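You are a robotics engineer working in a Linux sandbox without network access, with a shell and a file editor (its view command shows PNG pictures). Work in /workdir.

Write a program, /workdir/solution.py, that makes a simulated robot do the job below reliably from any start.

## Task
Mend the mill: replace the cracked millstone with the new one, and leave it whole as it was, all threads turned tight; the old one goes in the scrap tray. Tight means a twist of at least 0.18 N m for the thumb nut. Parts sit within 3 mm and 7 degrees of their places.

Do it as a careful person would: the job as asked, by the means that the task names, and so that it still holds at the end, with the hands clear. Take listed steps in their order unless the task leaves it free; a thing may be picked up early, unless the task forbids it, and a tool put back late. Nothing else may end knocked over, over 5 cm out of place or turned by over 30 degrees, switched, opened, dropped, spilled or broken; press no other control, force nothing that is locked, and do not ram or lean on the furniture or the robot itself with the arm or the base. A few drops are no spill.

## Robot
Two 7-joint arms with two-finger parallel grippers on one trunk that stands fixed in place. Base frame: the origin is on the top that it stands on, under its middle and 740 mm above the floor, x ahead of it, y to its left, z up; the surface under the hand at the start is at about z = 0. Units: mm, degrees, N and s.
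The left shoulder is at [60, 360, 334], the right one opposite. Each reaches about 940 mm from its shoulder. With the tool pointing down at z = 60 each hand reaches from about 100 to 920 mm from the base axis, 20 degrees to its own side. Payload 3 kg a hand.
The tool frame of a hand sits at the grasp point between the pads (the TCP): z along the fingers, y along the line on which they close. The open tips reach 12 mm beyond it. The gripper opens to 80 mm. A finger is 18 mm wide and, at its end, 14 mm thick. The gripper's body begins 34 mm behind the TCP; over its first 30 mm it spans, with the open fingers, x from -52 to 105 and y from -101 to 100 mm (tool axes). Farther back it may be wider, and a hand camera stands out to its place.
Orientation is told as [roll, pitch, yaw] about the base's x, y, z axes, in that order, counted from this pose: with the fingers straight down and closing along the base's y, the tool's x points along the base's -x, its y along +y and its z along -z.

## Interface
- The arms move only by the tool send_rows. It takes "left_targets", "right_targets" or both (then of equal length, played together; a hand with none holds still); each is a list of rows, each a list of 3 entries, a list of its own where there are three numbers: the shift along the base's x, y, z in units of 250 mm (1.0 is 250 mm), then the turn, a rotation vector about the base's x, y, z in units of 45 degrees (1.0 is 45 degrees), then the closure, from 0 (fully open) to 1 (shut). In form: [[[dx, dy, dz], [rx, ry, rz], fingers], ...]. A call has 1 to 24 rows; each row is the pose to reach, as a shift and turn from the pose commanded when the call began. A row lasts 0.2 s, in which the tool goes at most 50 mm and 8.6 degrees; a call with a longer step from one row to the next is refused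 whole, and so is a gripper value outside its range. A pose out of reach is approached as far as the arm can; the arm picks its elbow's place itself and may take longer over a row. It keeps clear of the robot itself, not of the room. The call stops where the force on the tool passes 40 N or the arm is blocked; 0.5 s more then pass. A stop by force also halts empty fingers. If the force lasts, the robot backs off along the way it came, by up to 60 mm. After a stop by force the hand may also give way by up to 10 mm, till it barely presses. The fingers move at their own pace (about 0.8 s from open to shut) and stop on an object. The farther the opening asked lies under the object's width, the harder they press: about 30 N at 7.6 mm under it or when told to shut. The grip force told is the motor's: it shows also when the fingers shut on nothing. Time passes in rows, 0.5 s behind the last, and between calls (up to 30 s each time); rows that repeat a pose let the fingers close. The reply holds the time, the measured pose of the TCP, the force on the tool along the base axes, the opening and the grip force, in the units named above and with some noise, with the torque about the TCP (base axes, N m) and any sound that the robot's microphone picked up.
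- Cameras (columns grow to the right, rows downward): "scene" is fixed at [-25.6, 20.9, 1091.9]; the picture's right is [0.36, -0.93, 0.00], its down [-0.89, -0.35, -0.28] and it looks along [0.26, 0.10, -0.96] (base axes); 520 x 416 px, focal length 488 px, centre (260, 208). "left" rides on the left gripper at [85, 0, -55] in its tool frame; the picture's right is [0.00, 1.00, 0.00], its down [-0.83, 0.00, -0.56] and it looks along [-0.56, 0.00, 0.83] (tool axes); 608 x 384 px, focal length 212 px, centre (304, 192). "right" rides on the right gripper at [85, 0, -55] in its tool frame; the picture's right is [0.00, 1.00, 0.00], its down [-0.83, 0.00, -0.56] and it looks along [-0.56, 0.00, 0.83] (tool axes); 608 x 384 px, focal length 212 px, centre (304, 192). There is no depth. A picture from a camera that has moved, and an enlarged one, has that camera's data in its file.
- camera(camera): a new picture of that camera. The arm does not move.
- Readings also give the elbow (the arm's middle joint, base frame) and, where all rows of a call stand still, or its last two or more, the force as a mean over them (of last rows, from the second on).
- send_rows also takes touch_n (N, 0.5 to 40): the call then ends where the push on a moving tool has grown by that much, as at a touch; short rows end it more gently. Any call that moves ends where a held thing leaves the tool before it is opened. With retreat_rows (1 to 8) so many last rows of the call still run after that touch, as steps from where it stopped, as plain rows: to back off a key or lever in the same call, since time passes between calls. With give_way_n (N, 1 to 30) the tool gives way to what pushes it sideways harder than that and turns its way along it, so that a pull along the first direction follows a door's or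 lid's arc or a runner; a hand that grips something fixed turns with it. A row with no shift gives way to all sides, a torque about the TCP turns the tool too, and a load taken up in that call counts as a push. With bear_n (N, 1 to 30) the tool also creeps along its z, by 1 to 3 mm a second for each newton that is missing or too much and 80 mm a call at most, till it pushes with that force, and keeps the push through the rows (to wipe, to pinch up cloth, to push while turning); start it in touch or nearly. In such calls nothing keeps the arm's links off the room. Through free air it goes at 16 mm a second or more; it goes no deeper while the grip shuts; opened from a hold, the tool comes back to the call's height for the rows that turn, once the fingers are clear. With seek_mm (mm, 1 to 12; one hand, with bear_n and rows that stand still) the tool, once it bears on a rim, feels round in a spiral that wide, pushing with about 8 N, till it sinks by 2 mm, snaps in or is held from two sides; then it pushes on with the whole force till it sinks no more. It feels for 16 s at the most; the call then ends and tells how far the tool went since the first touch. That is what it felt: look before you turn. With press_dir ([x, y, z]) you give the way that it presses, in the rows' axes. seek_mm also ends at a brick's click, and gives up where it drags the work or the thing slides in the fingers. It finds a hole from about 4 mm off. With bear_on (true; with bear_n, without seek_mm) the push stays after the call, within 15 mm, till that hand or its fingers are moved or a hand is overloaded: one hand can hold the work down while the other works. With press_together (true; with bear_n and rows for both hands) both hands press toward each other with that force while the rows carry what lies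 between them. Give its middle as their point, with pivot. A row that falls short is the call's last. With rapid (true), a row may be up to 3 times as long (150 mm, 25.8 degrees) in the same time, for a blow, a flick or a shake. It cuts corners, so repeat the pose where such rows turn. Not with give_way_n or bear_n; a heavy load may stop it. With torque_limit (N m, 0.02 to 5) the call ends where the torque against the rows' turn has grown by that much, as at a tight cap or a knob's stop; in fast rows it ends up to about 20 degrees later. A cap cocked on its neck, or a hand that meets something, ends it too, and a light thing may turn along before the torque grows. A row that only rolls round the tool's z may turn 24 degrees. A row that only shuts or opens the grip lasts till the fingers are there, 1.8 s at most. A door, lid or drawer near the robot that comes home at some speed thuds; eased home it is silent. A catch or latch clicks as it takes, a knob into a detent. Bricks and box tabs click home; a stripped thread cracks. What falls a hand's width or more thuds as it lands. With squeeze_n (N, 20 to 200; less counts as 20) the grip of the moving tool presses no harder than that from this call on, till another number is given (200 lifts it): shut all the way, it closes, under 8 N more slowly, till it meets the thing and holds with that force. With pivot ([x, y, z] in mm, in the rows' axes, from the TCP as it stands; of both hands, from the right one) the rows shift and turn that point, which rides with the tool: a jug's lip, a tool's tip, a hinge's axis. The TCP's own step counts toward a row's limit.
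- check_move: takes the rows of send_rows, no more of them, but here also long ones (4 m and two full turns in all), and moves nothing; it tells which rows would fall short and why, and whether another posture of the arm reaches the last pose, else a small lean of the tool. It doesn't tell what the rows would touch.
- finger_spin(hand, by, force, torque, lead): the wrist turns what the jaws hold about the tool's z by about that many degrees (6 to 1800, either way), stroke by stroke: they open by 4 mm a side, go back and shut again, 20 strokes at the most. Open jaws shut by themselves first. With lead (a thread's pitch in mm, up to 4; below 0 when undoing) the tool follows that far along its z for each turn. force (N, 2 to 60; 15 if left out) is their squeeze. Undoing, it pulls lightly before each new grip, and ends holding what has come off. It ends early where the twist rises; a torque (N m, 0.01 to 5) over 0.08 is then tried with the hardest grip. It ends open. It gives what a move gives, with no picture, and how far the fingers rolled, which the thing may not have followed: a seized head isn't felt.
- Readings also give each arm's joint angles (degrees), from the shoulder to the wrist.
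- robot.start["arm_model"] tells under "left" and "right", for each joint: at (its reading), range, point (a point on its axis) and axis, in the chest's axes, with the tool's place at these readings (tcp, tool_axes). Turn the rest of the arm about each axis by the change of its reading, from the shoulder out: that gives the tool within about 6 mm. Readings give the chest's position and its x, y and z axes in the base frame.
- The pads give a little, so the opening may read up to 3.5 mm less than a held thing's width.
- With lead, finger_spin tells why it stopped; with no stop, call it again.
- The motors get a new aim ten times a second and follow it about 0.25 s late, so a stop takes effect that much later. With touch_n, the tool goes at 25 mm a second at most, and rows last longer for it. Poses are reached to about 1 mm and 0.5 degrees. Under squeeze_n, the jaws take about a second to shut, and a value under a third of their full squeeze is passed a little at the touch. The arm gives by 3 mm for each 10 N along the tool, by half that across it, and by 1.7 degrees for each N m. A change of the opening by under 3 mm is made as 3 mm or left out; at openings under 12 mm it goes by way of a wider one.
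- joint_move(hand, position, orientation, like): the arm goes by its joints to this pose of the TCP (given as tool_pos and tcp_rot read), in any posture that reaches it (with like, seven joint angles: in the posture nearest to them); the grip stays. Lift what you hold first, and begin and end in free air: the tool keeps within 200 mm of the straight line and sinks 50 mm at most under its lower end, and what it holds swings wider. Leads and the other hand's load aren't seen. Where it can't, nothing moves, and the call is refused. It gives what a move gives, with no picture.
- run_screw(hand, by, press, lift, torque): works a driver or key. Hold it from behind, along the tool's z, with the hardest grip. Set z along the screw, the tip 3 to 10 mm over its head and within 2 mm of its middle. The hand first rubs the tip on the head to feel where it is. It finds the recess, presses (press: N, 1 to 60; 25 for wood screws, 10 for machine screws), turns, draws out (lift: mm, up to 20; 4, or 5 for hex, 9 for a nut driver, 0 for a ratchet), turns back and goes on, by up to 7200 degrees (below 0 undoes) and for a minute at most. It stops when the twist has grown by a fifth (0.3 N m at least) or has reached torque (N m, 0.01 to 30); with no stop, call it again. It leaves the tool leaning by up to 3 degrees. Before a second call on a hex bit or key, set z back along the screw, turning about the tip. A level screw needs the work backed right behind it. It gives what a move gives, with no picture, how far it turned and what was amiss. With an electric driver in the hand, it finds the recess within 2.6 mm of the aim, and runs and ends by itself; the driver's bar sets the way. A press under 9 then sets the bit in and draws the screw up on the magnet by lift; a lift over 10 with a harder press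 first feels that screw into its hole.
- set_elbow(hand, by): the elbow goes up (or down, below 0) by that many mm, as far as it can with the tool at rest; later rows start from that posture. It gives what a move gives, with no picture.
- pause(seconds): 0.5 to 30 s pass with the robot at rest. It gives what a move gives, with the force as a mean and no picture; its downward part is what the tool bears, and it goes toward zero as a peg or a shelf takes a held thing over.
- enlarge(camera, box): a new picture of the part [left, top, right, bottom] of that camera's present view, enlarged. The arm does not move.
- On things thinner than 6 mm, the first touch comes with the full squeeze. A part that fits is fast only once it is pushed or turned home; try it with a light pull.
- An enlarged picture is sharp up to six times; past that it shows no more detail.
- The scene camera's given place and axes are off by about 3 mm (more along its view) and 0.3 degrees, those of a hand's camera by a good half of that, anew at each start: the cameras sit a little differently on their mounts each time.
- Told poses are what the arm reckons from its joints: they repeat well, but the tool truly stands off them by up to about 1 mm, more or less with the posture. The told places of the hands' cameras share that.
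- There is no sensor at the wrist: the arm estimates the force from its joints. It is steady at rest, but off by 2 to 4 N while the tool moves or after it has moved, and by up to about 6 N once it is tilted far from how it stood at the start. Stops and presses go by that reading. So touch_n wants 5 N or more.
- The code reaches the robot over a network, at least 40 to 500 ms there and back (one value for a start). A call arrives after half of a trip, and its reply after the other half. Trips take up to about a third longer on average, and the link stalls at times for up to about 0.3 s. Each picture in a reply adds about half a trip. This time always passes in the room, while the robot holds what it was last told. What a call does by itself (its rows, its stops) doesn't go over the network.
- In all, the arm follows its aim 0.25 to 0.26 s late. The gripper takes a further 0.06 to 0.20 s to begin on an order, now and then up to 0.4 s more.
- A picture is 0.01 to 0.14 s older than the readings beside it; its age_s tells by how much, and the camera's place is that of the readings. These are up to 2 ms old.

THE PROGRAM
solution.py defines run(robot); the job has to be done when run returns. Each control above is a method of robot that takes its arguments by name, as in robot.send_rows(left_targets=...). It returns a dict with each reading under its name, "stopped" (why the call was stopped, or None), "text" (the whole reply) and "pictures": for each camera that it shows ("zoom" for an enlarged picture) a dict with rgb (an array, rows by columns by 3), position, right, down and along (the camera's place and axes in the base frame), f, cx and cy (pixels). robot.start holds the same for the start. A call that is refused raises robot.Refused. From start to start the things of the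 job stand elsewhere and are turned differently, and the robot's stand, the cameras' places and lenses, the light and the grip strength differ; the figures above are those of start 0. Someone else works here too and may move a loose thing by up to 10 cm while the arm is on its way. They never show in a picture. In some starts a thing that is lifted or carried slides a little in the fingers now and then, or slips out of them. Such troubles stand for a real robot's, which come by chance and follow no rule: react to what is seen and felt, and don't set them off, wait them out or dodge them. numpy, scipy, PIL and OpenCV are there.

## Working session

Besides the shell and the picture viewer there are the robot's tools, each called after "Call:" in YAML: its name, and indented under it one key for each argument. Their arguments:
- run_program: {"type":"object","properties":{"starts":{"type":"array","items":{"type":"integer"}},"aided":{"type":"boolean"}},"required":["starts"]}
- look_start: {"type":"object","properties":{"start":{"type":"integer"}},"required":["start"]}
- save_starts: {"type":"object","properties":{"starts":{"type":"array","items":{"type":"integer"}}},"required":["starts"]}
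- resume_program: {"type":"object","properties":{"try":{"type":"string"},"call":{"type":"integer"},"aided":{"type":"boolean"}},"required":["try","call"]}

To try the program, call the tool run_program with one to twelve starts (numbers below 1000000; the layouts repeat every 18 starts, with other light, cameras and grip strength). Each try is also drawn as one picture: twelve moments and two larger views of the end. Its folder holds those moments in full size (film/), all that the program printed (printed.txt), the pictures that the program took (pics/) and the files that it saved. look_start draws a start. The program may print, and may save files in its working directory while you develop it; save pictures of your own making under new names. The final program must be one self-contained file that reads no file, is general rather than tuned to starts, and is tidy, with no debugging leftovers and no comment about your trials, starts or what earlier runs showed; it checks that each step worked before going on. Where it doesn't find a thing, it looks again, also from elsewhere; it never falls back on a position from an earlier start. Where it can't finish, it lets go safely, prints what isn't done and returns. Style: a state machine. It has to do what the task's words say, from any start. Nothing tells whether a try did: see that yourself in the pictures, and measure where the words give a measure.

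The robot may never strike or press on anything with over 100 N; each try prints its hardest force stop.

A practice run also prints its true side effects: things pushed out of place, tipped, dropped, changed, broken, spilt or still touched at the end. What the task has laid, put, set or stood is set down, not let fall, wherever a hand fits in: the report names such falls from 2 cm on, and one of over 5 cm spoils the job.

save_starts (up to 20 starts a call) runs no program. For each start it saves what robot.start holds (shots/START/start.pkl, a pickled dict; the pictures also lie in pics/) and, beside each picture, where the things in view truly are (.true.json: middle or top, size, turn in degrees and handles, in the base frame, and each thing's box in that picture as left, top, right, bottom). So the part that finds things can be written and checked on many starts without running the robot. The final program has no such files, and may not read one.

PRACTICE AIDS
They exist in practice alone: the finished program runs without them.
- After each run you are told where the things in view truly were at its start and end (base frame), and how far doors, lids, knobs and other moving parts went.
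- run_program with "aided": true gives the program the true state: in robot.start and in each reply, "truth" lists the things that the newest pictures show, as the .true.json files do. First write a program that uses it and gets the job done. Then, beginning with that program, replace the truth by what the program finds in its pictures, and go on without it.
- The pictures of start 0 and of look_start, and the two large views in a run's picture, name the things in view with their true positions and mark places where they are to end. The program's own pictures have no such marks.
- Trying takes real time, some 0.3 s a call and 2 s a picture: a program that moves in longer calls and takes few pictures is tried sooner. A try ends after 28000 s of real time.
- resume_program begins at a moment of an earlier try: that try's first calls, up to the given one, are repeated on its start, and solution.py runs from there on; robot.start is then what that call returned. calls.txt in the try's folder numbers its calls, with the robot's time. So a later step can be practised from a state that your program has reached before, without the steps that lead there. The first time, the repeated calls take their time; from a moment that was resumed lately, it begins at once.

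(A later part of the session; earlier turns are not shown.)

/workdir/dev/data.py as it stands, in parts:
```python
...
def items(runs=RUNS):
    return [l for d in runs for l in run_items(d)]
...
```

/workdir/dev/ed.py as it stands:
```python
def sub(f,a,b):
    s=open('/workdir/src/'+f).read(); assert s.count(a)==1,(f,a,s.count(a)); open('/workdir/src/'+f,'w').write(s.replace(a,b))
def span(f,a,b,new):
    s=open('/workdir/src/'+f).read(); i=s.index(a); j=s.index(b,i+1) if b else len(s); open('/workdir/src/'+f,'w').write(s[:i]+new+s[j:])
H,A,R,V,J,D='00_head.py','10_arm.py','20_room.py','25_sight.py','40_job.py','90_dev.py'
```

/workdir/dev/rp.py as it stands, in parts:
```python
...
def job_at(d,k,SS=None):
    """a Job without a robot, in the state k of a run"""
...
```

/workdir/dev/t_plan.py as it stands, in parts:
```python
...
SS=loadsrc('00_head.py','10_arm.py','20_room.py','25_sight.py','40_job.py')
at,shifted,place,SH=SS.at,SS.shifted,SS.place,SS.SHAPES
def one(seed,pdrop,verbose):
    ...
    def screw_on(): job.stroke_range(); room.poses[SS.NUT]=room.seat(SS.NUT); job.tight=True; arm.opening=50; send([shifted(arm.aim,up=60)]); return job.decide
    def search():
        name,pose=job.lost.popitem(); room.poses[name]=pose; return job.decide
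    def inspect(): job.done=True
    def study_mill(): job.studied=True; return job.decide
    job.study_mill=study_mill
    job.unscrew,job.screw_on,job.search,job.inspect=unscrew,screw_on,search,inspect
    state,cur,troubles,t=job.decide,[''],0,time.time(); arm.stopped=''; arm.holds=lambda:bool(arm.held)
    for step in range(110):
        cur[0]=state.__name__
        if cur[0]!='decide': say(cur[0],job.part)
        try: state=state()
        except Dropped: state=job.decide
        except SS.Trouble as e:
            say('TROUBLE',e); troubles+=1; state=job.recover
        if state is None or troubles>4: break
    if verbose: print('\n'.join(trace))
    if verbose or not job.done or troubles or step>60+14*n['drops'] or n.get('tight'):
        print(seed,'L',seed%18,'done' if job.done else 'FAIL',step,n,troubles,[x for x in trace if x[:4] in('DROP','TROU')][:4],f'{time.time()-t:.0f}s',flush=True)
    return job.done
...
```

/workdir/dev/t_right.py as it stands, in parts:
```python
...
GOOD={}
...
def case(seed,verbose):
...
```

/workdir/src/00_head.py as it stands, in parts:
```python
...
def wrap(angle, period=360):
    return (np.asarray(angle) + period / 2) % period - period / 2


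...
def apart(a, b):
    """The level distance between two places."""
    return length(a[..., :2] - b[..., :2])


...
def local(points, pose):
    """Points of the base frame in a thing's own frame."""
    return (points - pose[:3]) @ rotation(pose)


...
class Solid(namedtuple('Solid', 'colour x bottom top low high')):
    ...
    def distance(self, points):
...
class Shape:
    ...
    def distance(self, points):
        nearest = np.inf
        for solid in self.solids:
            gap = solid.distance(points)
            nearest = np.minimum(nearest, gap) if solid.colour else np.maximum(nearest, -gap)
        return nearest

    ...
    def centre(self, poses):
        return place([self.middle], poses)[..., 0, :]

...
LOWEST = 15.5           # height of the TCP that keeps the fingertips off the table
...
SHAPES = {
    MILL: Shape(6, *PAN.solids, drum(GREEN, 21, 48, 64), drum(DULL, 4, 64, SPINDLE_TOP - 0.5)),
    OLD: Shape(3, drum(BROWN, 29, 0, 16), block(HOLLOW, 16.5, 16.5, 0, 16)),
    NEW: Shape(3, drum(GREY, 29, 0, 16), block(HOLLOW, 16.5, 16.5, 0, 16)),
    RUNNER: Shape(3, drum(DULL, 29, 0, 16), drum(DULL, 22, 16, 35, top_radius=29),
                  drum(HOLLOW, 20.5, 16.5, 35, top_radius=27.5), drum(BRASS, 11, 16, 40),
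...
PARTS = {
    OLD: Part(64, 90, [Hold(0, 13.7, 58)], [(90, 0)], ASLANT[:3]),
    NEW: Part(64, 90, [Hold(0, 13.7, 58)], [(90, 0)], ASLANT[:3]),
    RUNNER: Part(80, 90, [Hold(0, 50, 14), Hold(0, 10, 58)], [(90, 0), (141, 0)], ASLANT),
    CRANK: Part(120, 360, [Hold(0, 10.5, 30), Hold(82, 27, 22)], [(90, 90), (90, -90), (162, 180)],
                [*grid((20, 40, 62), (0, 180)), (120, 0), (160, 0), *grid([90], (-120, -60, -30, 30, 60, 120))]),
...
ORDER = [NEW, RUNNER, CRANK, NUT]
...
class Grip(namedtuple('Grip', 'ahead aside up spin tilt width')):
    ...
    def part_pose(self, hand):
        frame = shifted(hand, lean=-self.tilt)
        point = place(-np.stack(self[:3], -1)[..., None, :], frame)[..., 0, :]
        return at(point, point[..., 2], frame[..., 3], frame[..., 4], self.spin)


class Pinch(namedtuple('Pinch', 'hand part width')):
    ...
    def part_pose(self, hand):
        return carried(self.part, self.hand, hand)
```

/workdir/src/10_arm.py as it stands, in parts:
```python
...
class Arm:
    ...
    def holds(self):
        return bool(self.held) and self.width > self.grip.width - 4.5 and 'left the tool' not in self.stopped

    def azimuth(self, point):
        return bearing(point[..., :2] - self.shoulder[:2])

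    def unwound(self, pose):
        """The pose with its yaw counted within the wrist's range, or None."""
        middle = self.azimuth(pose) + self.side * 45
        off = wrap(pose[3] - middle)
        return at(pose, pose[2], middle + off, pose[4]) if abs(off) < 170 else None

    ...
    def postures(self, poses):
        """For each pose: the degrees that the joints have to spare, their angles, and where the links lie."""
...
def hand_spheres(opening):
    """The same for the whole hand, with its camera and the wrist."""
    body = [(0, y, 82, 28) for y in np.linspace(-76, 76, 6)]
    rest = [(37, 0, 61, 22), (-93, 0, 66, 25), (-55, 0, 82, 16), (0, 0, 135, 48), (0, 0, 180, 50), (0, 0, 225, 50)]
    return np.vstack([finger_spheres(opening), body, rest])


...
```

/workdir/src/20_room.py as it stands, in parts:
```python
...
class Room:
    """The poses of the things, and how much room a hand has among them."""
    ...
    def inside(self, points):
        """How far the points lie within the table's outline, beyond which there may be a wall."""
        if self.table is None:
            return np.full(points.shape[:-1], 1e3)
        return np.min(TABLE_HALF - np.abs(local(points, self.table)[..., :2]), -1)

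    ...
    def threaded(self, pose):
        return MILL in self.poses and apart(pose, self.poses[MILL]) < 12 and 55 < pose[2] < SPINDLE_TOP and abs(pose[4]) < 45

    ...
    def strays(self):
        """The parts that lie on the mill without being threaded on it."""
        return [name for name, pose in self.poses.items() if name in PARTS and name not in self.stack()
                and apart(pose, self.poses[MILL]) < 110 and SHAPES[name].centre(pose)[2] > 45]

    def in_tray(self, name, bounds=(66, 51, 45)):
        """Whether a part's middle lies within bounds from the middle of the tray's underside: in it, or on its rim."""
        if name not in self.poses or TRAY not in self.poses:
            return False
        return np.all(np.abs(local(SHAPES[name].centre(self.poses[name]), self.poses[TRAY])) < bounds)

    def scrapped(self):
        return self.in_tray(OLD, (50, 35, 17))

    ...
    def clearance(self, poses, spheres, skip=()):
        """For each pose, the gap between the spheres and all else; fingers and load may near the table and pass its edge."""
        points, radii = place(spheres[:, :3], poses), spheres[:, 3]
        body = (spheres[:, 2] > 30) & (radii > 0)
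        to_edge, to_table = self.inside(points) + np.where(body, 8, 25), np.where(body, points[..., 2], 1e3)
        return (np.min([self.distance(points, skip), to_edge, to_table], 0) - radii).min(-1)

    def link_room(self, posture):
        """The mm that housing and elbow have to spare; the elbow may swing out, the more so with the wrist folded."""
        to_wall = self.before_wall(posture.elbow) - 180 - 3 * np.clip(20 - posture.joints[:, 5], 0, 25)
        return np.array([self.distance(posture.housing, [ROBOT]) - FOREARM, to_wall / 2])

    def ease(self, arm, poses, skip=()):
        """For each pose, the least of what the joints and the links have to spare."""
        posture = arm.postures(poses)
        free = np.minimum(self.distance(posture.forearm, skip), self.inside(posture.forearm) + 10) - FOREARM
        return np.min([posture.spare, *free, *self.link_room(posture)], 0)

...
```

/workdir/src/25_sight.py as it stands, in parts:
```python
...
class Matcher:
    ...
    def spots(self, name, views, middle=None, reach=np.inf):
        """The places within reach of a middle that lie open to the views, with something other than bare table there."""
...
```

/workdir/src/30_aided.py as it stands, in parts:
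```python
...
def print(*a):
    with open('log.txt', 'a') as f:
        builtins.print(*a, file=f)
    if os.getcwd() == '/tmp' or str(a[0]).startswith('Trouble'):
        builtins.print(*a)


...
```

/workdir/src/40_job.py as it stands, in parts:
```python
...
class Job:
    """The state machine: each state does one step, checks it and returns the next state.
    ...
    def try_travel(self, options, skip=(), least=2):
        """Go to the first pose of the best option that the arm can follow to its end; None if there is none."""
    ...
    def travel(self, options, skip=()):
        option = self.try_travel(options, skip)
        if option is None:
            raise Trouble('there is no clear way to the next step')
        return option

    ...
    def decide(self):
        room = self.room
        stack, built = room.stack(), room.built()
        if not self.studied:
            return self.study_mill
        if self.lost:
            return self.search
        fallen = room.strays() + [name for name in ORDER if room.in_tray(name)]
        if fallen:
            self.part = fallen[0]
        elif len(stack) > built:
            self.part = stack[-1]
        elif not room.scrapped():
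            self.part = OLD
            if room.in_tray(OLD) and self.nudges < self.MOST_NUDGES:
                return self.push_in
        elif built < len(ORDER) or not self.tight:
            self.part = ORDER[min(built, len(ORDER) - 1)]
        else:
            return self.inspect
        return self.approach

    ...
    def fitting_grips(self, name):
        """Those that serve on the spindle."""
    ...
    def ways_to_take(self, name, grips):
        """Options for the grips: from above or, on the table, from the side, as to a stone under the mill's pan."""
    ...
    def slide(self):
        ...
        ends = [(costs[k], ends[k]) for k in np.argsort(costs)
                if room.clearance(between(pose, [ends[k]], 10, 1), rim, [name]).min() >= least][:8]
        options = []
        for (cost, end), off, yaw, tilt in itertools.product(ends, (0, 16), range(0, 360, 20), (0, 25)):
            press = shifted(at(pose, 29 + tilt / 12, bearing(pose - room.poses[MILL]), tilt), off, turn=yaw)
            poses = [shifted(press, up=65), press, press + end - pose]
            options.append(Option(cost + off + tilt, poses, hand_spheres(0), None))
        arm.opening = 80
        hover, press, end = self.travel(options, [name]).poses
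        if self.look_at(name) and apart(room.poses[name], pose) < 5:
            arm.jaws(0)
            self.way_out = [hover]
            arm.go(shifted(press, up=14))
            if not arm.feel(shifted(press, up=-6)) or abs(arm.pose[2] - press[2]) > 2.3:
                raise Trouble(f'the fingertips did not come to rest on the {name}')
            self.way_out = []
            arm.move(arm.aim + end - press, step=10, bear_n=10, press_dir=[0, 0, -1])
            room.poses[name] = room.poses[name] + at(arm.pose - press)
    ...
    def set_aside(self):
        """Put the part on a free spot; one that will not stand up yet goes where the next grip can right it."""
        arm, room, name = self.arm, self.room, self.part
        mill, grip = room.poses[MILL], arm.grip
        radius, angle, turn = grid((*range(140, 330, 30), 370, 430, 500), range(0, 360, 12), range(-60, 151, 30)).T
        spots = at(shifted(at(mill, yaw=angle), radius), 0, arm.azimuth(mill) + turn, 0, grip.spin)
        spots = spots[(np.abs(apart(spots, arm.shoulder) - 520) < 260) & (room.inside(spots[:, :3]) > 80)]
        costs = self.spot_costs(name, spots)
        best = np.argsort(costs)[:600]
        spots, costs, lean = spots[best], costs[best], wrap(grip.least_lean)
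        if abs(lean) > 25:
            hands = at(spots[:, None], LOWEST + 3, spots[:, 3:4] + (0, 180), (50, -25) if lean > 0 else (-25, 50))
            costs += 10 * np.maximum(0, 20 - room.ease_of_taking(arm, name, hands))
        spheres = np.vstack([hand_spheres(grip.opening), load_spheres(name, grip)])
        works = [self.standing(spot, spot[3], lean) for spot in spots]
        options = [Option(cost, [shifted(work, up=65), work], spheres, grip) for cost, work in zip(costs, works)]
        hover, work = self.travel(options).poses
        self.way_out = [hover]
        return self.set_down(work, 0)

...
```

```bash
cd /workdir/dev; cat > t_r2.py <<'E'
import sys; seed=int(sys.argv[1]); sys.argv=['x','0','0']
from t_right import *
plain=SS.Room.ease_of_taking; last={}
def eot(self,arm,name,hands):
    e=plain(self,arm,name,hands); last.update(h=hands,e=e); return e
SS.Room.ease_of_taking=eot
sd=SS.Job.set_down
def set_down(self,work,floor):
    p=self.arm.grip.part_pose(work)
    if last:
        h,e=last['h'],last['e']; c=SS.apart(h[:,0],p)+abs(SS.wrap(h[:,0,3]-work[3])); k=c.argmin()
        hs=h[k]-at((0,0),yaw=360*np.round((h[k][...,3]-self.arm.azimuth(h[k])-45)/360))
        print('ease at spot',e[k].round(1),'best',np.sort(e)[-3:],'n>9',(e>9).sum(),'hands',hs.round()[:,:5].tolist(),'clear',self.room.clearance(hs,SS.hand_spheres(80),[self.part]),'ease',self.room.ease(self.arm,hs,[self.part]),'part',p.round()); last.clear()
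    return sd(self,work,floor)
SS.Job.set_down=set_down
case(seed,True)
E
export OMP_NUM_THREADS=1; (python t_r2.py 46 > /tmp/r1.txt 2>&1 &);  python t_r2.py 43; sleep 2; cat /tmp/r1.txt
```

```text
[] {} 0s
ease at spot -13.7 best [14. 14. 14.] n>9 208 hands [[155.0, 119.0, 18.0, -1.0, 50.0], [155.0, 119.0, 18.0, 179.0, -25.0]] clear [-13.7 -15.1] ease [15.7 42.7] part [155. 119.  14.  89.  90.  90.]
ease at spot 14.0 best [14. 14. 14.] n>9 235 hands [[177.0, 198.0, 18.0, 89.0, -25.0], [177.0, 198.0, 18.0, 269.0, 50.0]] clear [14.   6.3] ease [18.4 -1. ] part [177. 198.  10.  89. -45. -90.]
ease at spot 14.0 best [14. 14. 14.] n>9 250 hands [[249.0, 240.0, 18.0, 59.0, -25.0], [249.0, 240.0, 18.0, 239.0, 50.0]] clear [14.  5.] ease [ 26.3 -10.7] part [249. 240.  12.  59. -60. -90.]
ease at spot 14.0 best [14. 14. 14.] n>9 252 hands [[485.0, -144.0, 18.0, 59.0, -25.0], [485.0, -144.0, 18.0, 239.0, 50.0]] clear [14.   7.4] ease [14.4 -1. ] part [ 485. -144.   12.   59.  -60.  -90.]
ease at spot 14.0 best [14. 14. 14.] n>9 256 hands [[471.0, -227.0, 18.0, 89.0, -25.0], [471.0, -227.0, 18.0, -91.0, 50.0]] clear [14.   7.4] ease [29.6 34. ] part [ 471. -227.    7.   89.  -30.  -90.]
{'mill': [311.0, 50.0, 0.0, -91.0], 'leaflet': [575.0, 288.0, 0.0, 267.0], 'thumb nut': [449.0, -50.0, 0.0, 288.0], 'scrap tray': [271.0, -129.0, -0.0, 64.0], 'cracked millstone': [269.0, -131.0, 3.0, 184.0], 'new millstone': [311.0, 50.0, 64.0, -91.0], 'runner stone': [311.0, 50.0, 80.0, -90.0]} [330. 217.  14. 162.  90.  90.]
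approach 7 0 
approach 7 17 
approach 7 1277 39 [324. 220.  17.  75.  20.   0.] Pinch lean 90
set_aside 2 600 105 [157. 126.  17.   1.  20.   0.] Pinch lean 90
approach 7 0 
approach 7 22 209 [ 74. 148.  18. 269.   5.   0.] Grip lean -45
set_aside 2 600 119 [258. 180.  31.  89.  50.   0.] Grip lean -45
approach 7 0 
approach 7 16 191 [258. 176.  17.  89.  20.   0.] Grip lean -60
set_aside 2 600 130 [308. 180.  28.  59.  50.   0.] Grip lean -60
approach 7 0 
approach 7 16 191 [307. 177.  17.  59.  20.   0.] Grip lean -60
set_aside 2 600 139 [ 544. -204.   28.   59.   50.    0.] Grip lean -60
approach 7 0 
approach 7 22 129 [ 542. -208.   18.   59.  -10.    0.] Grip lean -30
set_aside 2 600 109 [ 552. -240.   33.   89.   50.    0.] Grip lean -30
approach 7 10 6 [ 471. -227.   14.  179.    0.    0.] Grip lean 0
[] {} 0s
ease at spot 14.0 best [14. 14. 14.] n>9 128 hands [[387.0, 289.0, 18.0, 120.0, -25.0], [387.0, 289.0, 18.0, -60.0, 50.0]] clear [14.   5.1] ease [21.  19.4] part [387. 289.  10. 120. -45.  90.]
ease at spot 14.0 best [14. 14. 14.] n>9 126 hands [[479.0, 270.0, 18.0, 120.0, -25.0], [479.0, 270.0, 18.0, -60.0, 50.0]] clear [14.   7.4] ease [37.4 36.5] part [479. 270.  12. 120. -60.  90.]
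ease at spot 14.0 best [14. 14. 14.] n>9 157 hands [[463.0, 199.0, 18.0, -0.0, 50.0], [463.0, 199.0, 18.0, 180.0, -25.0]] clear [ 7.4 14. ] ease [-1. 38.] part [463. 199.  14.  90.  90. -90.]
ease at spot 14.0 best [14. 14. 14.] n>9 138 hands [[396.0, 220.0, 18.0, 90.0, 50.0], [396.0, 220.0, 18.0, 270.0, -25.0]] clear [ 7.4 14. ] ease [-1.  22.2] part [396. 220.  12.  90.  60. -90.]
ease at spot 14.0 best [14. 14. 14.] n>9 108 hands [[369.0, -34.0, 18.0, 150.0, -25.0], [369.0, -34.0, 18.0, -30.0, 50.0]] clear [14.   7.4] ease [14.7  4.4] part [369. -34.   7. 150. -30.  90.]
{'mill': [326.0, 99.0, -0.0, -136.0], 'leaflet': [727.0, 84.0, 0.0, 221.0], 'thumb nut': [125.0, 99.0, 0.0, 274.0], 'scrap tray': [166.0, -135.0, -0.0, 8.0], 'cracked millstone': [164.0, -137.0, 4.0, -67.0], 'new millstone': [326.0, 99.0, 64.0, -136.0], 'runner stone': [326.0, 99.0, 80.0, -135.0]} [388. -26.  14. 269.  90. -90.]
approach 7 0 
approach 7 17 178 [306. -52.  18.  89.   5.   0.] Grip lean -45
set_aside 2 600 164 [324. 234.  31. 120.  50.   0.] Grip lean -45
approach 7 0 
approach 7 16 193 [326. 231.  17. 120.  20.   0.] Grip lean -60
set_aside 2 600 162 [419. 211.  28. 120.  50.   0.] Grip lean -60
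approach 7 0 
approach 7 22 
approach 7 1420 25 [445. 248.  18. 210.   0.   0.] Pinch lean 90
set_aside 2 600 124 [504. 203.  18.   0.   0.   0.] Pinch lean 90
approach 7 0 
approach 7 22 193 [545. 226.  18.  90.   5.   0.] Grip lean 60
set_aside 2 600 125 [478. 242.  29.  90. -25.   0.] Grip lean 60
approach 7 0 
approach 7 22 163 [478. 245.  18. 270. -10.   0.] Grip lean -30
set_aside 2 600 200 [ 337. -110.   33.  150.   50.    0.] Grip lean -30
approach 7 9 61 [369. -34.  14.  75.   0.   0.] Grip lean 0
```

```bash
cd /workdir; PYTHONPATH=dev python - <<'E'
from ed import *
sub(J,'''            hands = at(spots[:, None], LOWEST + 3, spots[:, 3:4] + (0, 180), (50, -25) if lean > 0 else (-25, 50))
''','''            hold = PARTS[name].holds[-1]
            points = place([(hold.x, 0, hold.z)], shifted(spots, lean=90 * np.sign(lean)))
            hands = at(points, LOWEST + 3, spots[:, 3:4] + (0, 180), (50, -25) if lean > 0 else (-25, 50))
''')
sub(R,'''    def scrapped(self):''','''    def piled(self):
        """The loose parts that lie on another one, or against a lower one."""
        loose = [(name, pose) for name, pose in self.poses.items()
                 if name in PARTS and not self.threaded(pose) and not self.in_tray(name)]
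        return [name for (name, pose), (other, below) in itertools.permutations(loose, 2)
                if SHAPES[name].centre(pose)[2] > SHAPES[other].centre(below)[2]
                and SHAPES[other].distance(local(place(SHAPES[name].bulk, pose), below)).min() < 3]

    def scrapped(self):''')
sub(J,"fallen = room.strays() + [name for name in ORDER if room.in_tray(name)]","fallen = room.strays() + room.piled() + [name for name in ORDER if room.in_tray(name)]")
E
cd dev; sed -i 's/if state is None or troubles>4: break/if state is None or troubles>12: break/; s/for step in range(110)/for step in range(160)/' t_plan.py
export OMP_NUM_THREADS=1 OPENBLAS_NUM_THREADS=1; (for s in 57 106 129; do python t_plan.py $s $((s+1)) 0.06 v > /tmp/new_$s.txt 2>&1; done &) ; timeout 500 python t_right.py 0 54; for s in 57 106 129; do tail -2 /tmp/new_$s.txt | cut -c1-200; done
```

```text
[1, 1, 2, 2, 2, 2, -1, 1, 2, 2, 2, 2, 1, 2, 2, 3, 1, 2, 2, 3, 1, 2, 1, 1, 2, 2, 2, 2, 2, 2, 1, 1, 2, 2, 2, 1, 2, 2, 2, 1, 2, 2, 1, 2, 2, 1, 2, 2, 2, 2, 1, 2, 2, 2] {6: -1} 247s
57 L 3 done 82 {'moves': 1, 'drops': 0, 'tight': 1} 8 ['TROUBLE there is no clear way to the next step', 'TROUBLE there is no clear way to the next step', 'TROUBLE there is no clear way to the next st
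1 1
106 L 16 done 48 {'moves': 0, 'drops': 1} 0 ['DROP crank [381.  92.  16. 257.   0.   0.]'] 9s
1 1
129 L 3 done 68 {'moves': 0, 'drops': 1} 0 ['DROP crank [277. 231.  14. -88.  90.  90.]'] 13s
1 1
```

```bash
cd /workdir; PYTHONPATH=dev python - <<'E'
from ed import *
sub(J,'''        hover, press, end = self.travel(options, [name]).poses
''','''        option = self.try_travel(options, [name])
        if option is None:
            self.nudges = self.MOST_NUDGES
            return self.approach
        hover, press, end = option.poses
''')
E
cd dev; cat > t_n.py <<'E'
import sys; sys.argv=['x','0','0']
from t_right import *
d=GOOD[11]; R=Run(d)
k=[k for k,s in enumerate(R.states) if s['state']=='approach' and s['job']['part']==SS.NUT][-1]
_,job=job_at(d,k,SS); arm,room=job.arm,job.room
room.poses[SS.NUT]=at((409,8),0,64); print({k:v.round()[:4].tolist() for k,v in room.poses.items()},room.table,arm.aim)
for o in job.ways_to_take(SS.NUT,job.fitting_grips(SS.NUT))[::4]:
    P=np.array(o.poses); f=arm.unwound(P[0])
    if f is None: continue
    P=P+f-P[0]; po=arm.postures(P[[0,-1]])
    print(P[-1].round(),'clear',room.clearance(P,o.spheres,[SS.NUT]),'spare',po.spare,'link',room.link_room(po).round().tolist(),'fore',(np.minimum(room.distance(po.forearm),room.inside(po.forearm)+10)-62).min(0),po.housing[1].round())
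E
python t_n.py; grep -h "MOVE\|moved" ../runs/054*/printed.txt | head
```

```text
[] {} 0s
{'mill': [219.0, -7.0, -0.0, -134.0], 'leaflet': [607.0, 153.0, 0.0, 224.0], 'thumb nut': [409.0, 8.0, 0.0, 64.0], 'scrap tray': [119.0, -210.0, -0.0, 73.0], 'cracked millstone': [123.0, -190.0, 4.0, 152.0], 'new millstone': [219.0, -7.0, 64.0, -134.0], 'runner stone': [219.0, -7.0, 80.0, -135.0], 'crank': [219.0, -7.0, 120.0, -135.0]} [215.3  -3.6  -0.   44.9   0.   -0. ] [219.1  -6.8 200.   44.7   1.1   0. ]
[409.   8.  17.   0.   0.   0.] clear [-17.3 -17.3 -17.3] spare [38.3 40.7] link [[58.0, 35.0], [52.0, 51.0]] fore [40.7 40.7] [294.  -2. 224.]
[409.   8.  17.  40.   0.   0.] clear [ -8.7 -26.2 -26.2] spare [38.4 40.8] link [[60.0, 39.0], [46.0, 41.0]] fore [39.9 48.3] [296. -17. 224.]
[409.   8.  17.  80.   0.   0.] clear [-39.1 -39.1 -39.1] spare [38.4 40.8] link [[60.0, 40.0], [45.0, 40.0]] fore [39.9 49. ] [296. -18. 224.]
[409.   8.  17. 120.   0.   0.] clear [-25.6 -54.8 -57.8] spare [38.4 40.8] link [[60.0, 40.0], [45.0, 40.0]] fore [39.8 49. ] [296. -18. 224.]
[409.   8.  17. 140.   0.   0.] clear [ -0.2  -0.3 -35.2] spare [38.4 40.8] link [[48.0, 40.0], [56.0, 40.0]] fore [49.9 49.2] [296. -18. 224.]
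[409.   8.  17. 160.   0.   0.] clear [ -9.8  -9.8 -32.8] spare [34.3 40.9] link [[40.0, 40.0], [55.0, 39.0]] fore [66.9 49.2] [297. -20. 224.]
[409.   8.  17. 180.   0.   0.] clear [-17.8 -17.8 -55.4] spare [30.8 41. ] link [[37.0, 41.0], [51.0, 35.0]] fore [68.6 47.3] [298. -25. 224.]
[409.   8.  17. 200.   0.   0.] clear [-18.5 -23.3 -71.1] spare [28.4 41.5] link [[39.0, 44.0], [44.0, 28.0]] fore [75.9 43. ] [302. -35. 224.]
[409.   8.  17. 220.   0.   0.] clear [ -9.  -25.7 -44.6] spare [27.6 42.5] link [[47.0, 45.0], [30.0, 16.0]] fore [75.2 36.2] [309. -51. 224.]
[409.   8.  17. 240.   0.   0.] clear [  0.9 -24.6 -18.5] spare [29.5 44.2] link [[68.0, 28.0], [2.0, -6.0]] fore [81.9 27.7] [321. -67. 224.]
[409.   8.  17. -80.   0.   0.] clear [-26. -26. -55.] spare [31.3 33.4] link [[28.0, 64.0], [111.0, 135.0]] fore [56.4 38.5] [314.  74. 224.]
[409.   8.  17. -60.   0.   0.] clear [-51.7 -51.8 -57.8] spare [36.8 43.9] link [[76.0, 50.0], [80.0, 110.0]] fore [46.3 38.1] [305.  59. 224.]
[409.   8.  17. -40.   0.   0.] clear [-53.5 -71.4 -35.2] spare [40.  42.1] link [[73.0, 34.0], [61.0, 87.0]] fore [31.9 41.7] [297.  38. 224.]
```

```bash
cd /workdir/dev; export OMP_NUM_THREADS=1 OPENBLAS_NUM_THREADS=1; (timeout 560 python t_plan.py 200 240 0.08 > /tmp/plan_a.txt 2>&1 &); timeout 560 python t_plan.py 240 280 0.08 > /tmp/plan_b.txt 2>&1; sleep 10; cut -c1-280 /tmp/plan_a.txt /tmp/plan_b.txt
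```

```text
239 L 5 done 70 {'moves': 2, 'drops': 3, 'tight': 1} 0 ['DROP thumb nut [394. -37.  50. 282.   0.   0.]', 'DROP thumb nut [186.  42.   0. 358.   0.   0.]', 'DROP crank [452.  12.   0. 246.   0.   0.]'] 19s
40 40
249 L 15 done 78 {'moves': 2, 'drops': 1, 'tight': 1} 0 ['DROP cracked millstone [203. -39.  28. 270.   0.   0.]'] 15s
257 L 5 done 62 {'moves': 1, 'drops': 1, 'tight': 1} 0 ['DROP thumb nut [393. -32.  48. 307.   0.   0.]'] 13s
40 40
```

```bash
cd /workdir; ./build.sh 00_head.py 10_arm.py 20_room.py 25_sight.py 40_job.py 90_dev.py; cp -r src old/src_059; awk 'length>125' src/00_head.py src/10_arm.py src/20_room.py src/25_sight.py src/40_job.py
```

```text
(no output)
```

Call:
run_program:
  starts: [200,201,202,203,204,205,206,207,208,209,210,211]
  aided: true

```text
start 200: the program ran to its end; ended at 486 s after 303 calls; force stops 0; side effects: none; picture: runs/059_start200/film.png
truly, at the start (base frame, mm): new millstone middle [349.0, 362.0, 8.0], turned -109.0 degrees; runner stone middle [310.0, 150.0, 107.0], turned -90.0 degrees; mill crank middle [310.0, 111.0, 142.0], turned -90.0 degrees; thumb nut middle [310.0, 150.0, 145.0], turned -90.0 degrees; cracked millstone middle [310.0, 150.0, 72.0], turned -90.0 degrees; scrap tray top [156.0, -96.0, 4.0], turned -104.0 degrees; leaflet middle [575.0, 378.0, 133.0], turned -79.0 degrees; poppy seed mill middle [298.0, 150.0, 75.0], turned -90.0 degrees
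truly, at the end (base frame, mm): new millstone middle [310.0, 150.0, 72.0], turned -91.0 degrees; runner stone middle [310.0, 150.0, 106.0], turned -89.0 degrees; mill crank middle [311.0, 111.0, 142.0], turned -90.0 degrees; thumb nut middle [310.0, 150.0, 145.0], turned -122.0 degrees; cracked millstone middle [155.0, -99.0, 12.0], turned 164.0 degrees; scrap tray top [156.0, -96.0, 4.0], turned -104.0 degrees; scrap tray middle [156.0, -96.0, 15.0], turned -104.0 degrees
done True t=485 pics 65 gap 424 ['200:fit:the new millstone slipped out of', '252:set_aside:the runner stone slipped o']

start 201: the program ran to its end; ended at 490 s after 254 calls; force stops 0; side effects: none; picture: runs/059_start201/film.png
truly, at the start (base frame, mm): new millstone middle [436.0, 79.0, 8.0], turned -119.0 degrees; runner stone middle [325.0, 99.0, 107.0], turned -135.0 degrees; mill crank middle [298.0, 71.0, 142.0], turned -135.0 degrees; thumb nut middle [325.0, 99.0, 145.0], turned -135.0 degrees; cracked millstone middle [325.0, 99.0, 72.0], turned -135.0 degrees; scrap tray top [251.0, -70.0, 4.0], turned -147.0 degrees; leaflet middle [672.0, 251.0, 133.0], turned -122.0 degrees; poppy seed mill middle [317.0, 108.0, 75.0], turned -135.0 degrees; scrap tray middle [251.0, -70.0, 15.0], turned -147.0 degrees
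truly, at the end (base frame, mm): new millstone middle [325.0, 99.0, 72.0], turned -45.0 degrees; runner stone middle [326.0, 99.0, 106.0], turned -136.0 degrees; mill crank middle [298.0, 72.0, 142.0], turned -137.0 degrees; thumb nut middle [325.0, 99.0, 145.0], turned -129.0 degrees; cracked millstone middle [252.0, -73.0, 12.0], turned -75.0 degrees; scrap tray top [251.0, -70.0, 4.0], turned -147.0 degrees; scrap tray middle [251.0, -70.0, 15.0], turned -147.0 degrees; poppy seed mill middle [317.0, 107.0, 75.0], turned -135.0 degrees
done True t=489 pics 50 gap 212 []

start 202: the program ran to its end; ended at 446 s after 259 calls; force stops 0; side effects: none; picture: runs/059_start202/film.png
truly, at the start (base frame, mm): new millstone middle [289.0, 137.0, 8.0], turned -145.0 degrees; runner stone middle [360.0, 0.0, 107.0], turned -90.0 degrees; mill crank middle [360.0, -39.0, 142.0], turned -90.0 degrees; thumb nut middle [360.0, 0.0, 145.0], turned -90.0 degrees; cracked millstone middle [360.0, 0.0, 72.0], turned -90.0 degrees; scrap tray top [437.0, -177.0, 4.0], turned -108.0 degrees; leaflet middle [492.0, 354.0, 133.0], turned -78.0 degrees; scrap tray middle [437.0, -177.0, 15.0], turned -108.0 degrees
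truly, at the end (base frame, mm): new millstone middle [360.0, 0.0, 72.0], turned 180.0 degrees; runner stone middle [360.0, 0.0, 106.0], turned -90.0 degrees; mill crank middle [359.0, -39.0, 142.0], turned -91.0 degrees; thumb nut middle [360.0, 0.0, 145.0], turned -96.0 degrees; cracked millstone middle [431.0, -179.0, 12.0], turned -157.0 degrees; scrap tray top [437.0, -177.0, 4.0], turned -108.0 degrees; scrap tray middle [437.0, -177.0, 15.0], turned -108.0 degrees; poppy seed mill middle [348.0, 0.0, 75.0], turned -90.0 degrees
done True t=445 pics 52 gap 466 ['303:lift:the thumb nut slipped out of th']

start 203: the program ran to its end; ended at 501 s after 238 calls; force stops 0; side effects: none; picture: runs/059_start203/film.png
truly, at the start (base frame, mm): new millstone middle [291.0, 219.0, 8.0], turned -81.0 degrees; runner stone middle [360.0, 0.0, 107.0], turned -90.0 degrees; mill crank middle [360.0, -39.0, 142.0], turned -90.0 degrees; thumb nut middle [360.0, 0.0, 145.0], turned -90.0 degrees; cracked millstone middle [360.0, 0.0, 72.0], turned -90.0 degrees; scrap tray top [374.0, -234.0, 4.0], turned -72.0 degrees; leaflet middle [570.0, 282.0, 133.0], turned -93.0 degrees
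truly, at the end (base frame, mm): new millstone middle [360.0, 0.0, 72.0], turned -93.0 degrees; runner stone middle [360.0, 0.0, 106.0], turned -92.0 degrees; mill crank middle [358.0, -39.0, 142.0], turned -94.0 degrees; thumb nut middle [360.0, 0.0, 145.0], turned -83.0 degrees; cracked millstone middle [372.0, -237.0, 12.0], turned -122.0 degrees; scrap tray top [374.0, -234.0, 4.0], turned -72.0 degrees; scrap tray middle [374.0, -234.0, 15.0], turned -72.0 degrees; poppy seed mill middle [348.0, 0.0, 75.0], turned -92.0 degrees
done True t=499 pics 48 gap 453 []

start 204: the program ran to its end; ended at 581 s after 337 calls; force stops 0; side effects: none; picture: runs/059_start204/film.png
truly, at the start (base frame, mm): new millstone middle [285.0, 279.0, 8.0], turned -176.0 degrees; runner stone middle [210.0, 200.0, 107.0], turned -90.0 degrees; mill crank middle [210.0, 161.0, 142.0], turned -90.0 degrees; thumb nut middle [210.0, 200.0, 145.0], turned -90.0 degrees; cracked millstone middle [210.0, 200.0, 72.0], turned -90.0 degrees; scrap tray top [272.0, -111.0, 4.0], turned -104.0 degrees; leaflet middle [498.0, 404.0, 133.0], turned -92.0 degrees; scrap tray middle [272.0, -111.0, 15.0], turned -104.0 degrees
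truly, at the end (base frame, mm): new millstone middle [210.0, 200.0, 72.0], turned -2.0 degrees; runner stone middle [209.0, 200.0, 106.0], turned -90.0 degrees; mill crank middle [209.0, 161.0, 142.0], turned -91.0 degrees; thumb nut middle [210.0, 200.0, 145.0], turned 63.0 degrees; cracked millstone middle [272.0, -111.0, 12.0], turned -133.0 degrees; scrap tray top [272.0, -111.0, 4.0], turned -104.0 degrees; scrap tray middle [272.0, -111.0, 15.0], turned -104.0 degrees
done True t=580 pics 71 gap 267 ['390:fit:the crank slipped out of the fin']

start 205: the program ran to its end; ended at 411 s after 253 calls; force stops 0; side effects: none; picture: runs/059_start205/film.png
truly, at the start (base frame, mm): new millstone middle [381.0, 185.0, 8.0], turned -22.0 degrees; runner stone middle [310.0, 50.0, 107.0], turned -90.0 degrees; mill crank middle [310.0, 11.0, 142.0], turned -90.0 degrees; thumb nut middle [310.0, 50.0, 145.0], turned -90.0 degrees; cracked millstone middle [310.0, 50.0, 72.0], turned -90.0 degrees; scrap tray top [268.0, -128.0, 4.0], turned -116.0 degrees; leaflet middle [574.0, 289.0, 133.0], turned -93.0 degrees; scrap tray middle [268.0, -128.0, 15.0], turned -116.0 degrees
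truly, at the end (base frame, mm): new millstone middle [310.0, 50.0, 72.0], turned -2.0 degrees; runner stone middle [310.0, 49.0, 106.0], turned -91.0 degrees; mill crank middle [308.0, 11.0, 142.0], turned -92.0 degrees; thumb nut middle [310.0, 50.0, 145.0], turned -80.0 degrees; cracked millstone middle [266.0, -128.0, 12.0], turned -165.0 degrees; scrap tray top [268.0, -128.0, 4.0], turned -116.0 degrees; scrap tray middle [268.0, -128.0, 15.0], turned -116.0 degrees; poppy seed mill middle [298.0, 50.0, 75.0], turned -91.0 degrees
done True t=410 pics 56 gap 463 []

start 206: the program ran to its end; ended at 484 s after 254 calls; force stops 0; side effects: none; picture: runs/059_start206/film.png
truly, at the start (base frame, mm): new millstone middle [158.0, 193.0, 8.0], turned 56.0 degrees; runner stone middle [260.0, 200.0, 107.0], turned -90.0 degrees; mill crank middle [260.0, 161.0, 142.0], turned -90.0 degrees; thumb nut middle [260.0, 200.0, 145.0], turned -90.0 degrees; cracked millstone middle [260.0, 200.0, 72.0], turned -90.0 degrees; scrap tray top [353.0, -88.0, 4.0], turned -77.0 degrees; leaflet middle [471.0, 583.0, 133.0], turned -95.0 degrees
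truly, at the end (base frame, mm): new millstone middle [260.0, 200.0, 72.0], turned 88.0 degrees; runner stone middle [260.0, 200.0, 106.0], turned -91.0 degrees; mill crank middle [259.0, 161.0, 142.0], turned -92.0 degrees; thumb nut middle [260.0, 200.0, 145.0], turned -142.0 degrees; cracked millstone middle [354.0, -89.0, 12.0], turned -86.0 degrees; scrap tray top [353.0, -88.0, 4.0], turned -77.0 degrees; scrap tray middle [353.0, -88.0, 15.0], turned -77.0 degrees; poppy seed mill middle [248.0, 201.0, 75.0], turned -91.0 degrees
done True t=484 pics 50 gap 378 []

start 207: the program ran to its end; ended at 412 s after 230 calls; force stops 0; side effects: none; picture: runs/059_start207/film.png
truly, at the start (base frame, mm): new millstone middle [279.0, 247.0, 8.0], turned 121.0 degrees; runner stone middle [360.0, 0.0, 107.0], turned -90.0 degrees; mill crank middle [360.0, -39.0, 142.0], turned -90.0 degrees; thumb nut middle [360.0, 0.0, 145.0], turned -90.0 degrees; cracked millstone middle [360.0, 0.0, 72.0], turned -90.0 degrees; scrap tray top [358.0, -335.0, 4.0], turned -118.0 degrees; leaflet middle [547.0, 363.0, 133.0], turned -108.0 degrees
truly, at the end (base frame, mm): new millstone middle [360.0, 0.0, 72.0], turned 90.0 degrees; runner stone middle [360.0, 0.0, 106.0], turned -90.0 degrees; mill crank middle [360.0, -39.0, 142.0], turned -91.0 degrees; thumb nut middle [360.0, 0.0, 145.0], turned -80.0 degrees; cracked millstone middle [353.0, -334.0, 12.0], turned 102.0 degrees; scrap tray top [358.0, -335.0, 4.0], turned -118.0 degrees; scrap tray middle [358.0, -335.0, 15.0], turned -118.0 degrees
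done True t=411 pics 46 gap 458 []

start 208: the program ran to its end; ended at 496 s after 276 calls; force stops 0; side effects: none; picture: runs/059_start208/film.png
truly, at the start (base frame, mm): new millstone middle [453.0, 109.0, 8.0], turned 54.0 degrees; runner stone middle [325.0, 99.0, 107.0], turned -135.0 degrees; mill crank middle [298.0, 71.0, 142.0], turned -135.0 degrees; thumb nut middle [325.0, 99.0, 145.0], turned -135.0 degrees; cracked millstone middle [325.0, 99.0, 72.0], turned -135.0 degrees; scrap tray top [164.0, -135.0, 4.0], turned -173.0 degrees; leaflet middle [726.0, 86.0, 133.0], turned -139.0 degrees; poppy seed mill middle [317.0, 108.0, 75.0], turned -135.0 degrees
truly, at the end (base frame, mm): new millstone middle [325.0, 99.0, 72.0], turned 45.0 degrees; runner stone middle [325.0, 99.0, 106.0], turned -135.0 degrees; mill crank middle [298.0, 72.0, 142.0], turned -135.0 degrees; thumb nut middle [325.0, 99.0, 145.0], turned 156.0 degrees; cracked millstone middle [165.0, -138.0, 12.0], turned -68.0 degrees; scrap tray top [164.0, -135.0, 4.0], turned -173.0 degrees; scrap tray middle [164.0, -135.0, 15.0], turned -173.0 degrees; poppy seed mill middle [317.0, 108.0, 75.0], turned -135.0 degrees
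done True t=495 pics 54 gap 222 ['250:lift:the runner stone slipped out of', '330:lift:the thumb nut slipped out of th']

start 209: the program ran to its end; ended at 456 s after 254 calls; force stops 0; side effects: none; picture: runs/059_start209/film.png
truly, at the start (base frame, mm): new millstone middle [184.0, 103.0, 8.0], turned -18.0 degrees; runner stone middle [219.0, -7.0, 107.0], turned -135.0 degrees; mill crank middle [192.0, -35.0, 142.0], turned -135.0 degrees; thumb nut middle [219.0, -7.0, 145.0], turned -135.0 degrees; cracked millstone middle [219.0, -7.0, 72.0], turned -135.0 degrees; leaflet middle [605.0, 151.0, 133.0], turned -136.0 degrees
truly, at the end (base frame, mm): new millstone middle [219.0, -7.0, 72.0], turned -45.0 degrees; runner stone middle [220.0, -7.0, 106.0], turned -135.0 degrees; mill crank middle [192.0, -34.0, 142.0], turned -136.0 degrees; thumb nut middle [219.0, -7.0, 145.0], turned 58.0 degrees; cracked millstone middle [123.0, -191.0, 12.0], turned -103.0 degrees; scrap tray top [119.0, -209.0, 4.0], turned -108.0 degrees; scrap tray middle [119.0, -209.0, 15.0], turned -108.0 degrees; poppy seed mill middle [211.0, 1.0, 75.0], turned -135.0 degrees
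done True t=455 pics 51 gap 249 []

start 210: the program ran to its end; ended at 618 s after 323 calls; force stops 0; side effects: none; picture: runs/059_start210/film.png
truly, at the start (base frame, mm): new millstone middle [206.0, 210.0, 8.0], turned -46.0 degrees; runner stone middle [310.0, 50.0, 107.0], turned -90.0 degrees; mill crank middle [310.0, 11.0, 142.0], turned -90.0 degrees; thumb nut middle [310.0, 50.0, 145.0], turned -90.0 degrees; cracked millstone middle [310.0, 50.0, 72.0], turned -90.0 degrees; leaflet middle [560.0, 278.0, 133.0], turned -102.0 degrees; poppy seed mill middle [298.0, 50.0, 75.0], turned -90.0 degrees
truly, at the end (base frame, mm): new millstone middle [310.0, 50.0, 72.0], turned -1.0 degrees; runner stone middle [310.0, 49.0, 106.0], turned -90.0 degrees; mill crank middle [311.0, 11.0, 142.0], turned -90.0 degrees; thumb nut middle [310.0, 50.0, 145.0], turned -22.0 degrees; cracked millstone middle [359.0, -249.0, 12.0], turned 163.0 degrees; scrap tray top [361.0, -249.0, 4.0], turned -99.0 degrees; scrap tray middle [361.0, -249.0, 15.0], turned -99.0 degrees; poppy seed mill middle [298.0, 50.0, 75.0], turned -90.0 degrees
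done True t=617 pics 70 gap 396 ['221:scrap:the cracked millstone slipped ', '372:lift:the crank slipped out of the fi', '434:fit:the thumb nut slipped out of the']

start 211: the program ran to its end; ended at 589 s after 298 calls; force stops 0; side effects: none; picture: runs/059_start211/film.png
truly, at the start (base frame, mm): new millstone middle [279.0, 191.0, 8.0], turned -56.0 degrees; runner stone middle [255.0, 28.0, 107.0], turned -135.0 degrees; mill crank middle [227.0, 1.0, 142.0], turned -135.0 degrees; thumb nut middle [255.0, 28.0, 145.0], turned -135.0 degrees; cracked millstone middle [255.0, 28.0, 72.0], turned -135.0 degrees; scrap tray top [101.0, -99.0, 4.0], turned -107.0 degrees; leaflet middle [596.0, 25.0, 133.0], turned -149.0 degrees
truly, at the end (base frame, mm): new millstone middle [254.0, 28.0, 72.0], turned -46.0 degrees; runner stone middle [254.0, 28.0, 106.0], turned -135.0 degrees; mill crank middle [226.0, 1.0, 142.0], turned -136.0 degrees; thumb nut middle [254.0, 28.0, 145.0], turned -114.0 degrees; cracked millstone middle [97.0, -100.0, 12.0], turned 68.0 degrees; scrap tray top [101.0, -99.0, 4.0], turned -107.0 degrees; scrap tray middle [101.0, -99.0, 15.0], turned -107.0 degrees; poppy seed mill middle [246.0, 37.0, 75.0], turned -135.0 degrees
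done True t=588 pics 65 gap 269 []
```

```bash
cd /workdir; for r in 204 210 211; do echo == $r; grep -v "check\|sweep\|identify\|in_fingers\|travel\|stop send\|text\|elbow\|hunt\|comes off\|strokes\|calibrate\|table" runs/059_start$r/log.txt | cut -c1-110 | tail -n +4 | awk '{printf "%s | ", substr($0,2,6) substr($0,20)} END {print ""}'; done; sed -n 80,100p runs/053_start185/calls.txt; ls runs/053_start185/film
```

```text
== 204
  37.4APPROACH thumb nut  |   44.7UNSCREW thumb nut fitting |  140.6LIFT thumb nut fitting |  142.9SET_ASIDE thumb nut fitting |  153.9APPROACH crank fitting |  161.5LIFT crank fitting |  164.6SET_ASIDE crank fitting |  174.0APPROACH runner stone fitting |  180.5LIFT runner stone fitting |  184.0SET_ASIDE runner stone fitting |  194.8APPROACH cracked millstone fitting |  202.2LIFT cracked millstone fitting |  206.8SCRAP cracked millstone fitting |  218.9APPROACH new millstone fitting |  229.1APPROACH new millstone  |  237.2APPROACH new millstone  |  245.8APPROACH new millstone  |  259.4APPROACH new millstone  |  266.5LIFT new millstone  |  271.1SET_ASIDE new millstone  |  282.8APPROACH new millstone  |  290.9LIFT new millstone fitting |  295.9FIT new millstone fitting |  312.8APPROACH runner stone fitting |  321.6LIFT runner stone fitting |  325.4FIT runner stone fitting |  344.1APPROACH crank fitting |  347.3APPROACH crank fitting |  364.9LIFT crank  |  368.7SET_ASIDE crank  |  378.6APPROACH crank  |  384.6LIFT crank fitting |  388.2FIT crank fitting |  390.1TROUBLE the crank slipped out of the fingers |  390.1RECOVER crank fitting |  392.9SEARCH crank  |  395.9APPROACH crank  |  412.3LIFT crank fitting |  416.0FIT crank fitting |  442.4APPROACH thumb nut fitting |  450.1LIFT thumb nut fitting |  454.0FIT thumb nut fitting |  462.0SCREW_ON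 thumb nut fitting |  560.3   stop finger_spin the twist at the wrist rose to the torque asked for [208.7 200.8 151.1] |  572.7   stop finger_spin the twist at the wrist rose to the torque asked for [208.7 200.6 151.1] |  574.8INSPECT thumb nut fitting |  580.2FINISH thumb nut fitting |  580.2END done True | 
== 210
  44.3APPROACH thumb nut  |   53.2UNSCREW thumb nut fitting |  135.7LIFT thumb nut fitting |  138.4SET_ASIDE thumb nut fitting |  149.8APPROACH crank fitting |  160.0LIFT crank fitting |  163.5SET_ASIDE crank fitting |  175.1APPROACH runner stone fitting |  183.6LIFT runner stone fitting |  187.6SET_ASIDE runner stone fitting |  199.8APPROACH cracked millstone fitting |  209.3LIFT cracked millstone fitting |  215.5SCRAP cracked millstone fitting |  220.8TROUBLE the cracked millstone slipped out of the fingers |  220.8RECOVER cracked millstone fitting |  224.3SEARCH cracked millstone  |  226.9APPROACH cracked millstone  |  244.8LIFT cracked millstone  |  249.7SET_ASIDE cracked millstone  |  261.6APPROACH cracked millstone  |  268.7LIFT cracked millstone fitting |  273.9SCRAP cracked millstone fitting |  288.9APPROACH new millstone fitting |  295.1APPROACH new millstone fitting |  305.2LIFT new millstone fitting |  310.2FIT new millstone fitting |  327.5APPROACH runner stone fitting |  336.9LIFT runner stone fitting |  342.6FIT runner stone fitting |  358.8APPROACH crank fitting |  367.4LIFT crank fitting |  371.8TROUBLE the crank slipped out of the fingers |  371.8RECOVER crank fitting |  374.8SEARCH crank  |  378.9APPROACH crank  |  398.9LIFT crank fitting |  403.5FIT crank fitting |  417.1APPROACH thumb nut fitting |  425.7LIFT thumb nut fitting |  430.2FIT thumb nut fitting |  433.8TROUBLE the thumb nut slipped out of the fingers |  433.8RECOVER thumb nut fitting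 |  437.3SEARCH thumb nut  |  440.8APPROACH thumb nut  |  461.6LIFT thumb nut  |  466.7SET_ASIDE thumb nut  |  477.8APPROACH thumb nut  |  485.8LIFT thumb nut fitting |  490.3FIT thumb nut fitting |  499.4SCREW_ON thumb nut fitting |  595.2   stop finger_spin the twist at the wrist rose to the torque asked for [309.6  50.  150.3] |  608.0   stop finger_spin the twist at the wrist rose to the torque asked for [309.9  50.1 150.3] |  610.6INSPECT thumb nut fitting |  617.0FINISH thumb nut fitting |  617.0END done True | 
== 211
  46.0APPROACH thumb nut  |   54.1UNSCREW thumb nut fitting |  134.2LIFT thumb nut fitting |  136.9SET_ASIDE thumb nut fitting |  148.4APPROACH crank fitting |  159.2LIFT crank fitting |  164.2SET_ASIDE crank fitting |  175.0APPROACH runner stone fitting |  182.8LIFT runner stone fitting |  186.6SET_ASIDE runner stone fitting |  200.5APPROACH cracked millstone fitting |  209.2LIFT cracked millstone fitting |  214.1SCRAP cracked millstone fitting |  231.1APPROACH new millstone fitting |  243.8APPROACH new millstone fitting |  249.7LIFT new millstone fitting |  255.5FIT new millstone fitting |  271.7APPROACH runner stone fitting |  284.9LIFT runner stone fitting |  289.5FIT runner stone fitting |  296.2SET_ASIDE runner stone  |  307.2APPROACH runner stone  |  315.2LIFT runner stone fitting |  321.0FIT runner stone fitting |  335.9APPROACH crank fitting |  339.4SEARCH crank fitting |  377.9APPROACH crank fitting |  399.4LIFT crank  |  403.8SET_ASIDE crank  |  417.1APPROACH crank  |  424.9LIFT crank fitting |  429.2FIT crank fitting |  441.6APPROACH thumb nut fitting |  451.5LIFT thumb nut fitting |  456.2FIT thumb nut fitting |  473.1SCREW_ON thumb nut fitting |  563.6   stop finger_spin the twist at the wrist rose to the torque asked for [254.1  28.3 150.9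] |  576.9   stop finger_spin the twist at the wrist rose to the torque asked for [253.8  28.  150.5] |  579.6INSPECT thumb nut fitting |  587.7FINISH thumb nut fitting |  587.7END done True | 
80 162.1 s send_rows
81 163.1 s send_rows
82 163.5 s check_move
83 164.4 s send_rows
84 164.9 s check_move
85 167.6 s send_rows
86 168.2 s camera
87 198.5 s enlarge
88 215.9 s enlarge
89 223.5 s check_move
90 226.0 s send_rows
91 226.2 s enlarge
92 227.8 s send_rows
93 229.9 s send_rows
94 231.3 s send_rows
95 233.6 s send_rows
96 233.8 s enlarge
97 235.7 s check_move
98 239.6 s send_rows
99 240.7 s send_rows
100 242.7 s send_rows
00_0s.png
01_44s.png
02_81s.png
03_108s.png
04_156s.png
05_228s.png
06_321s.png
07_401s.png
08_591s.png
09_730s.png
10_957s.png
11_1029s.png
```

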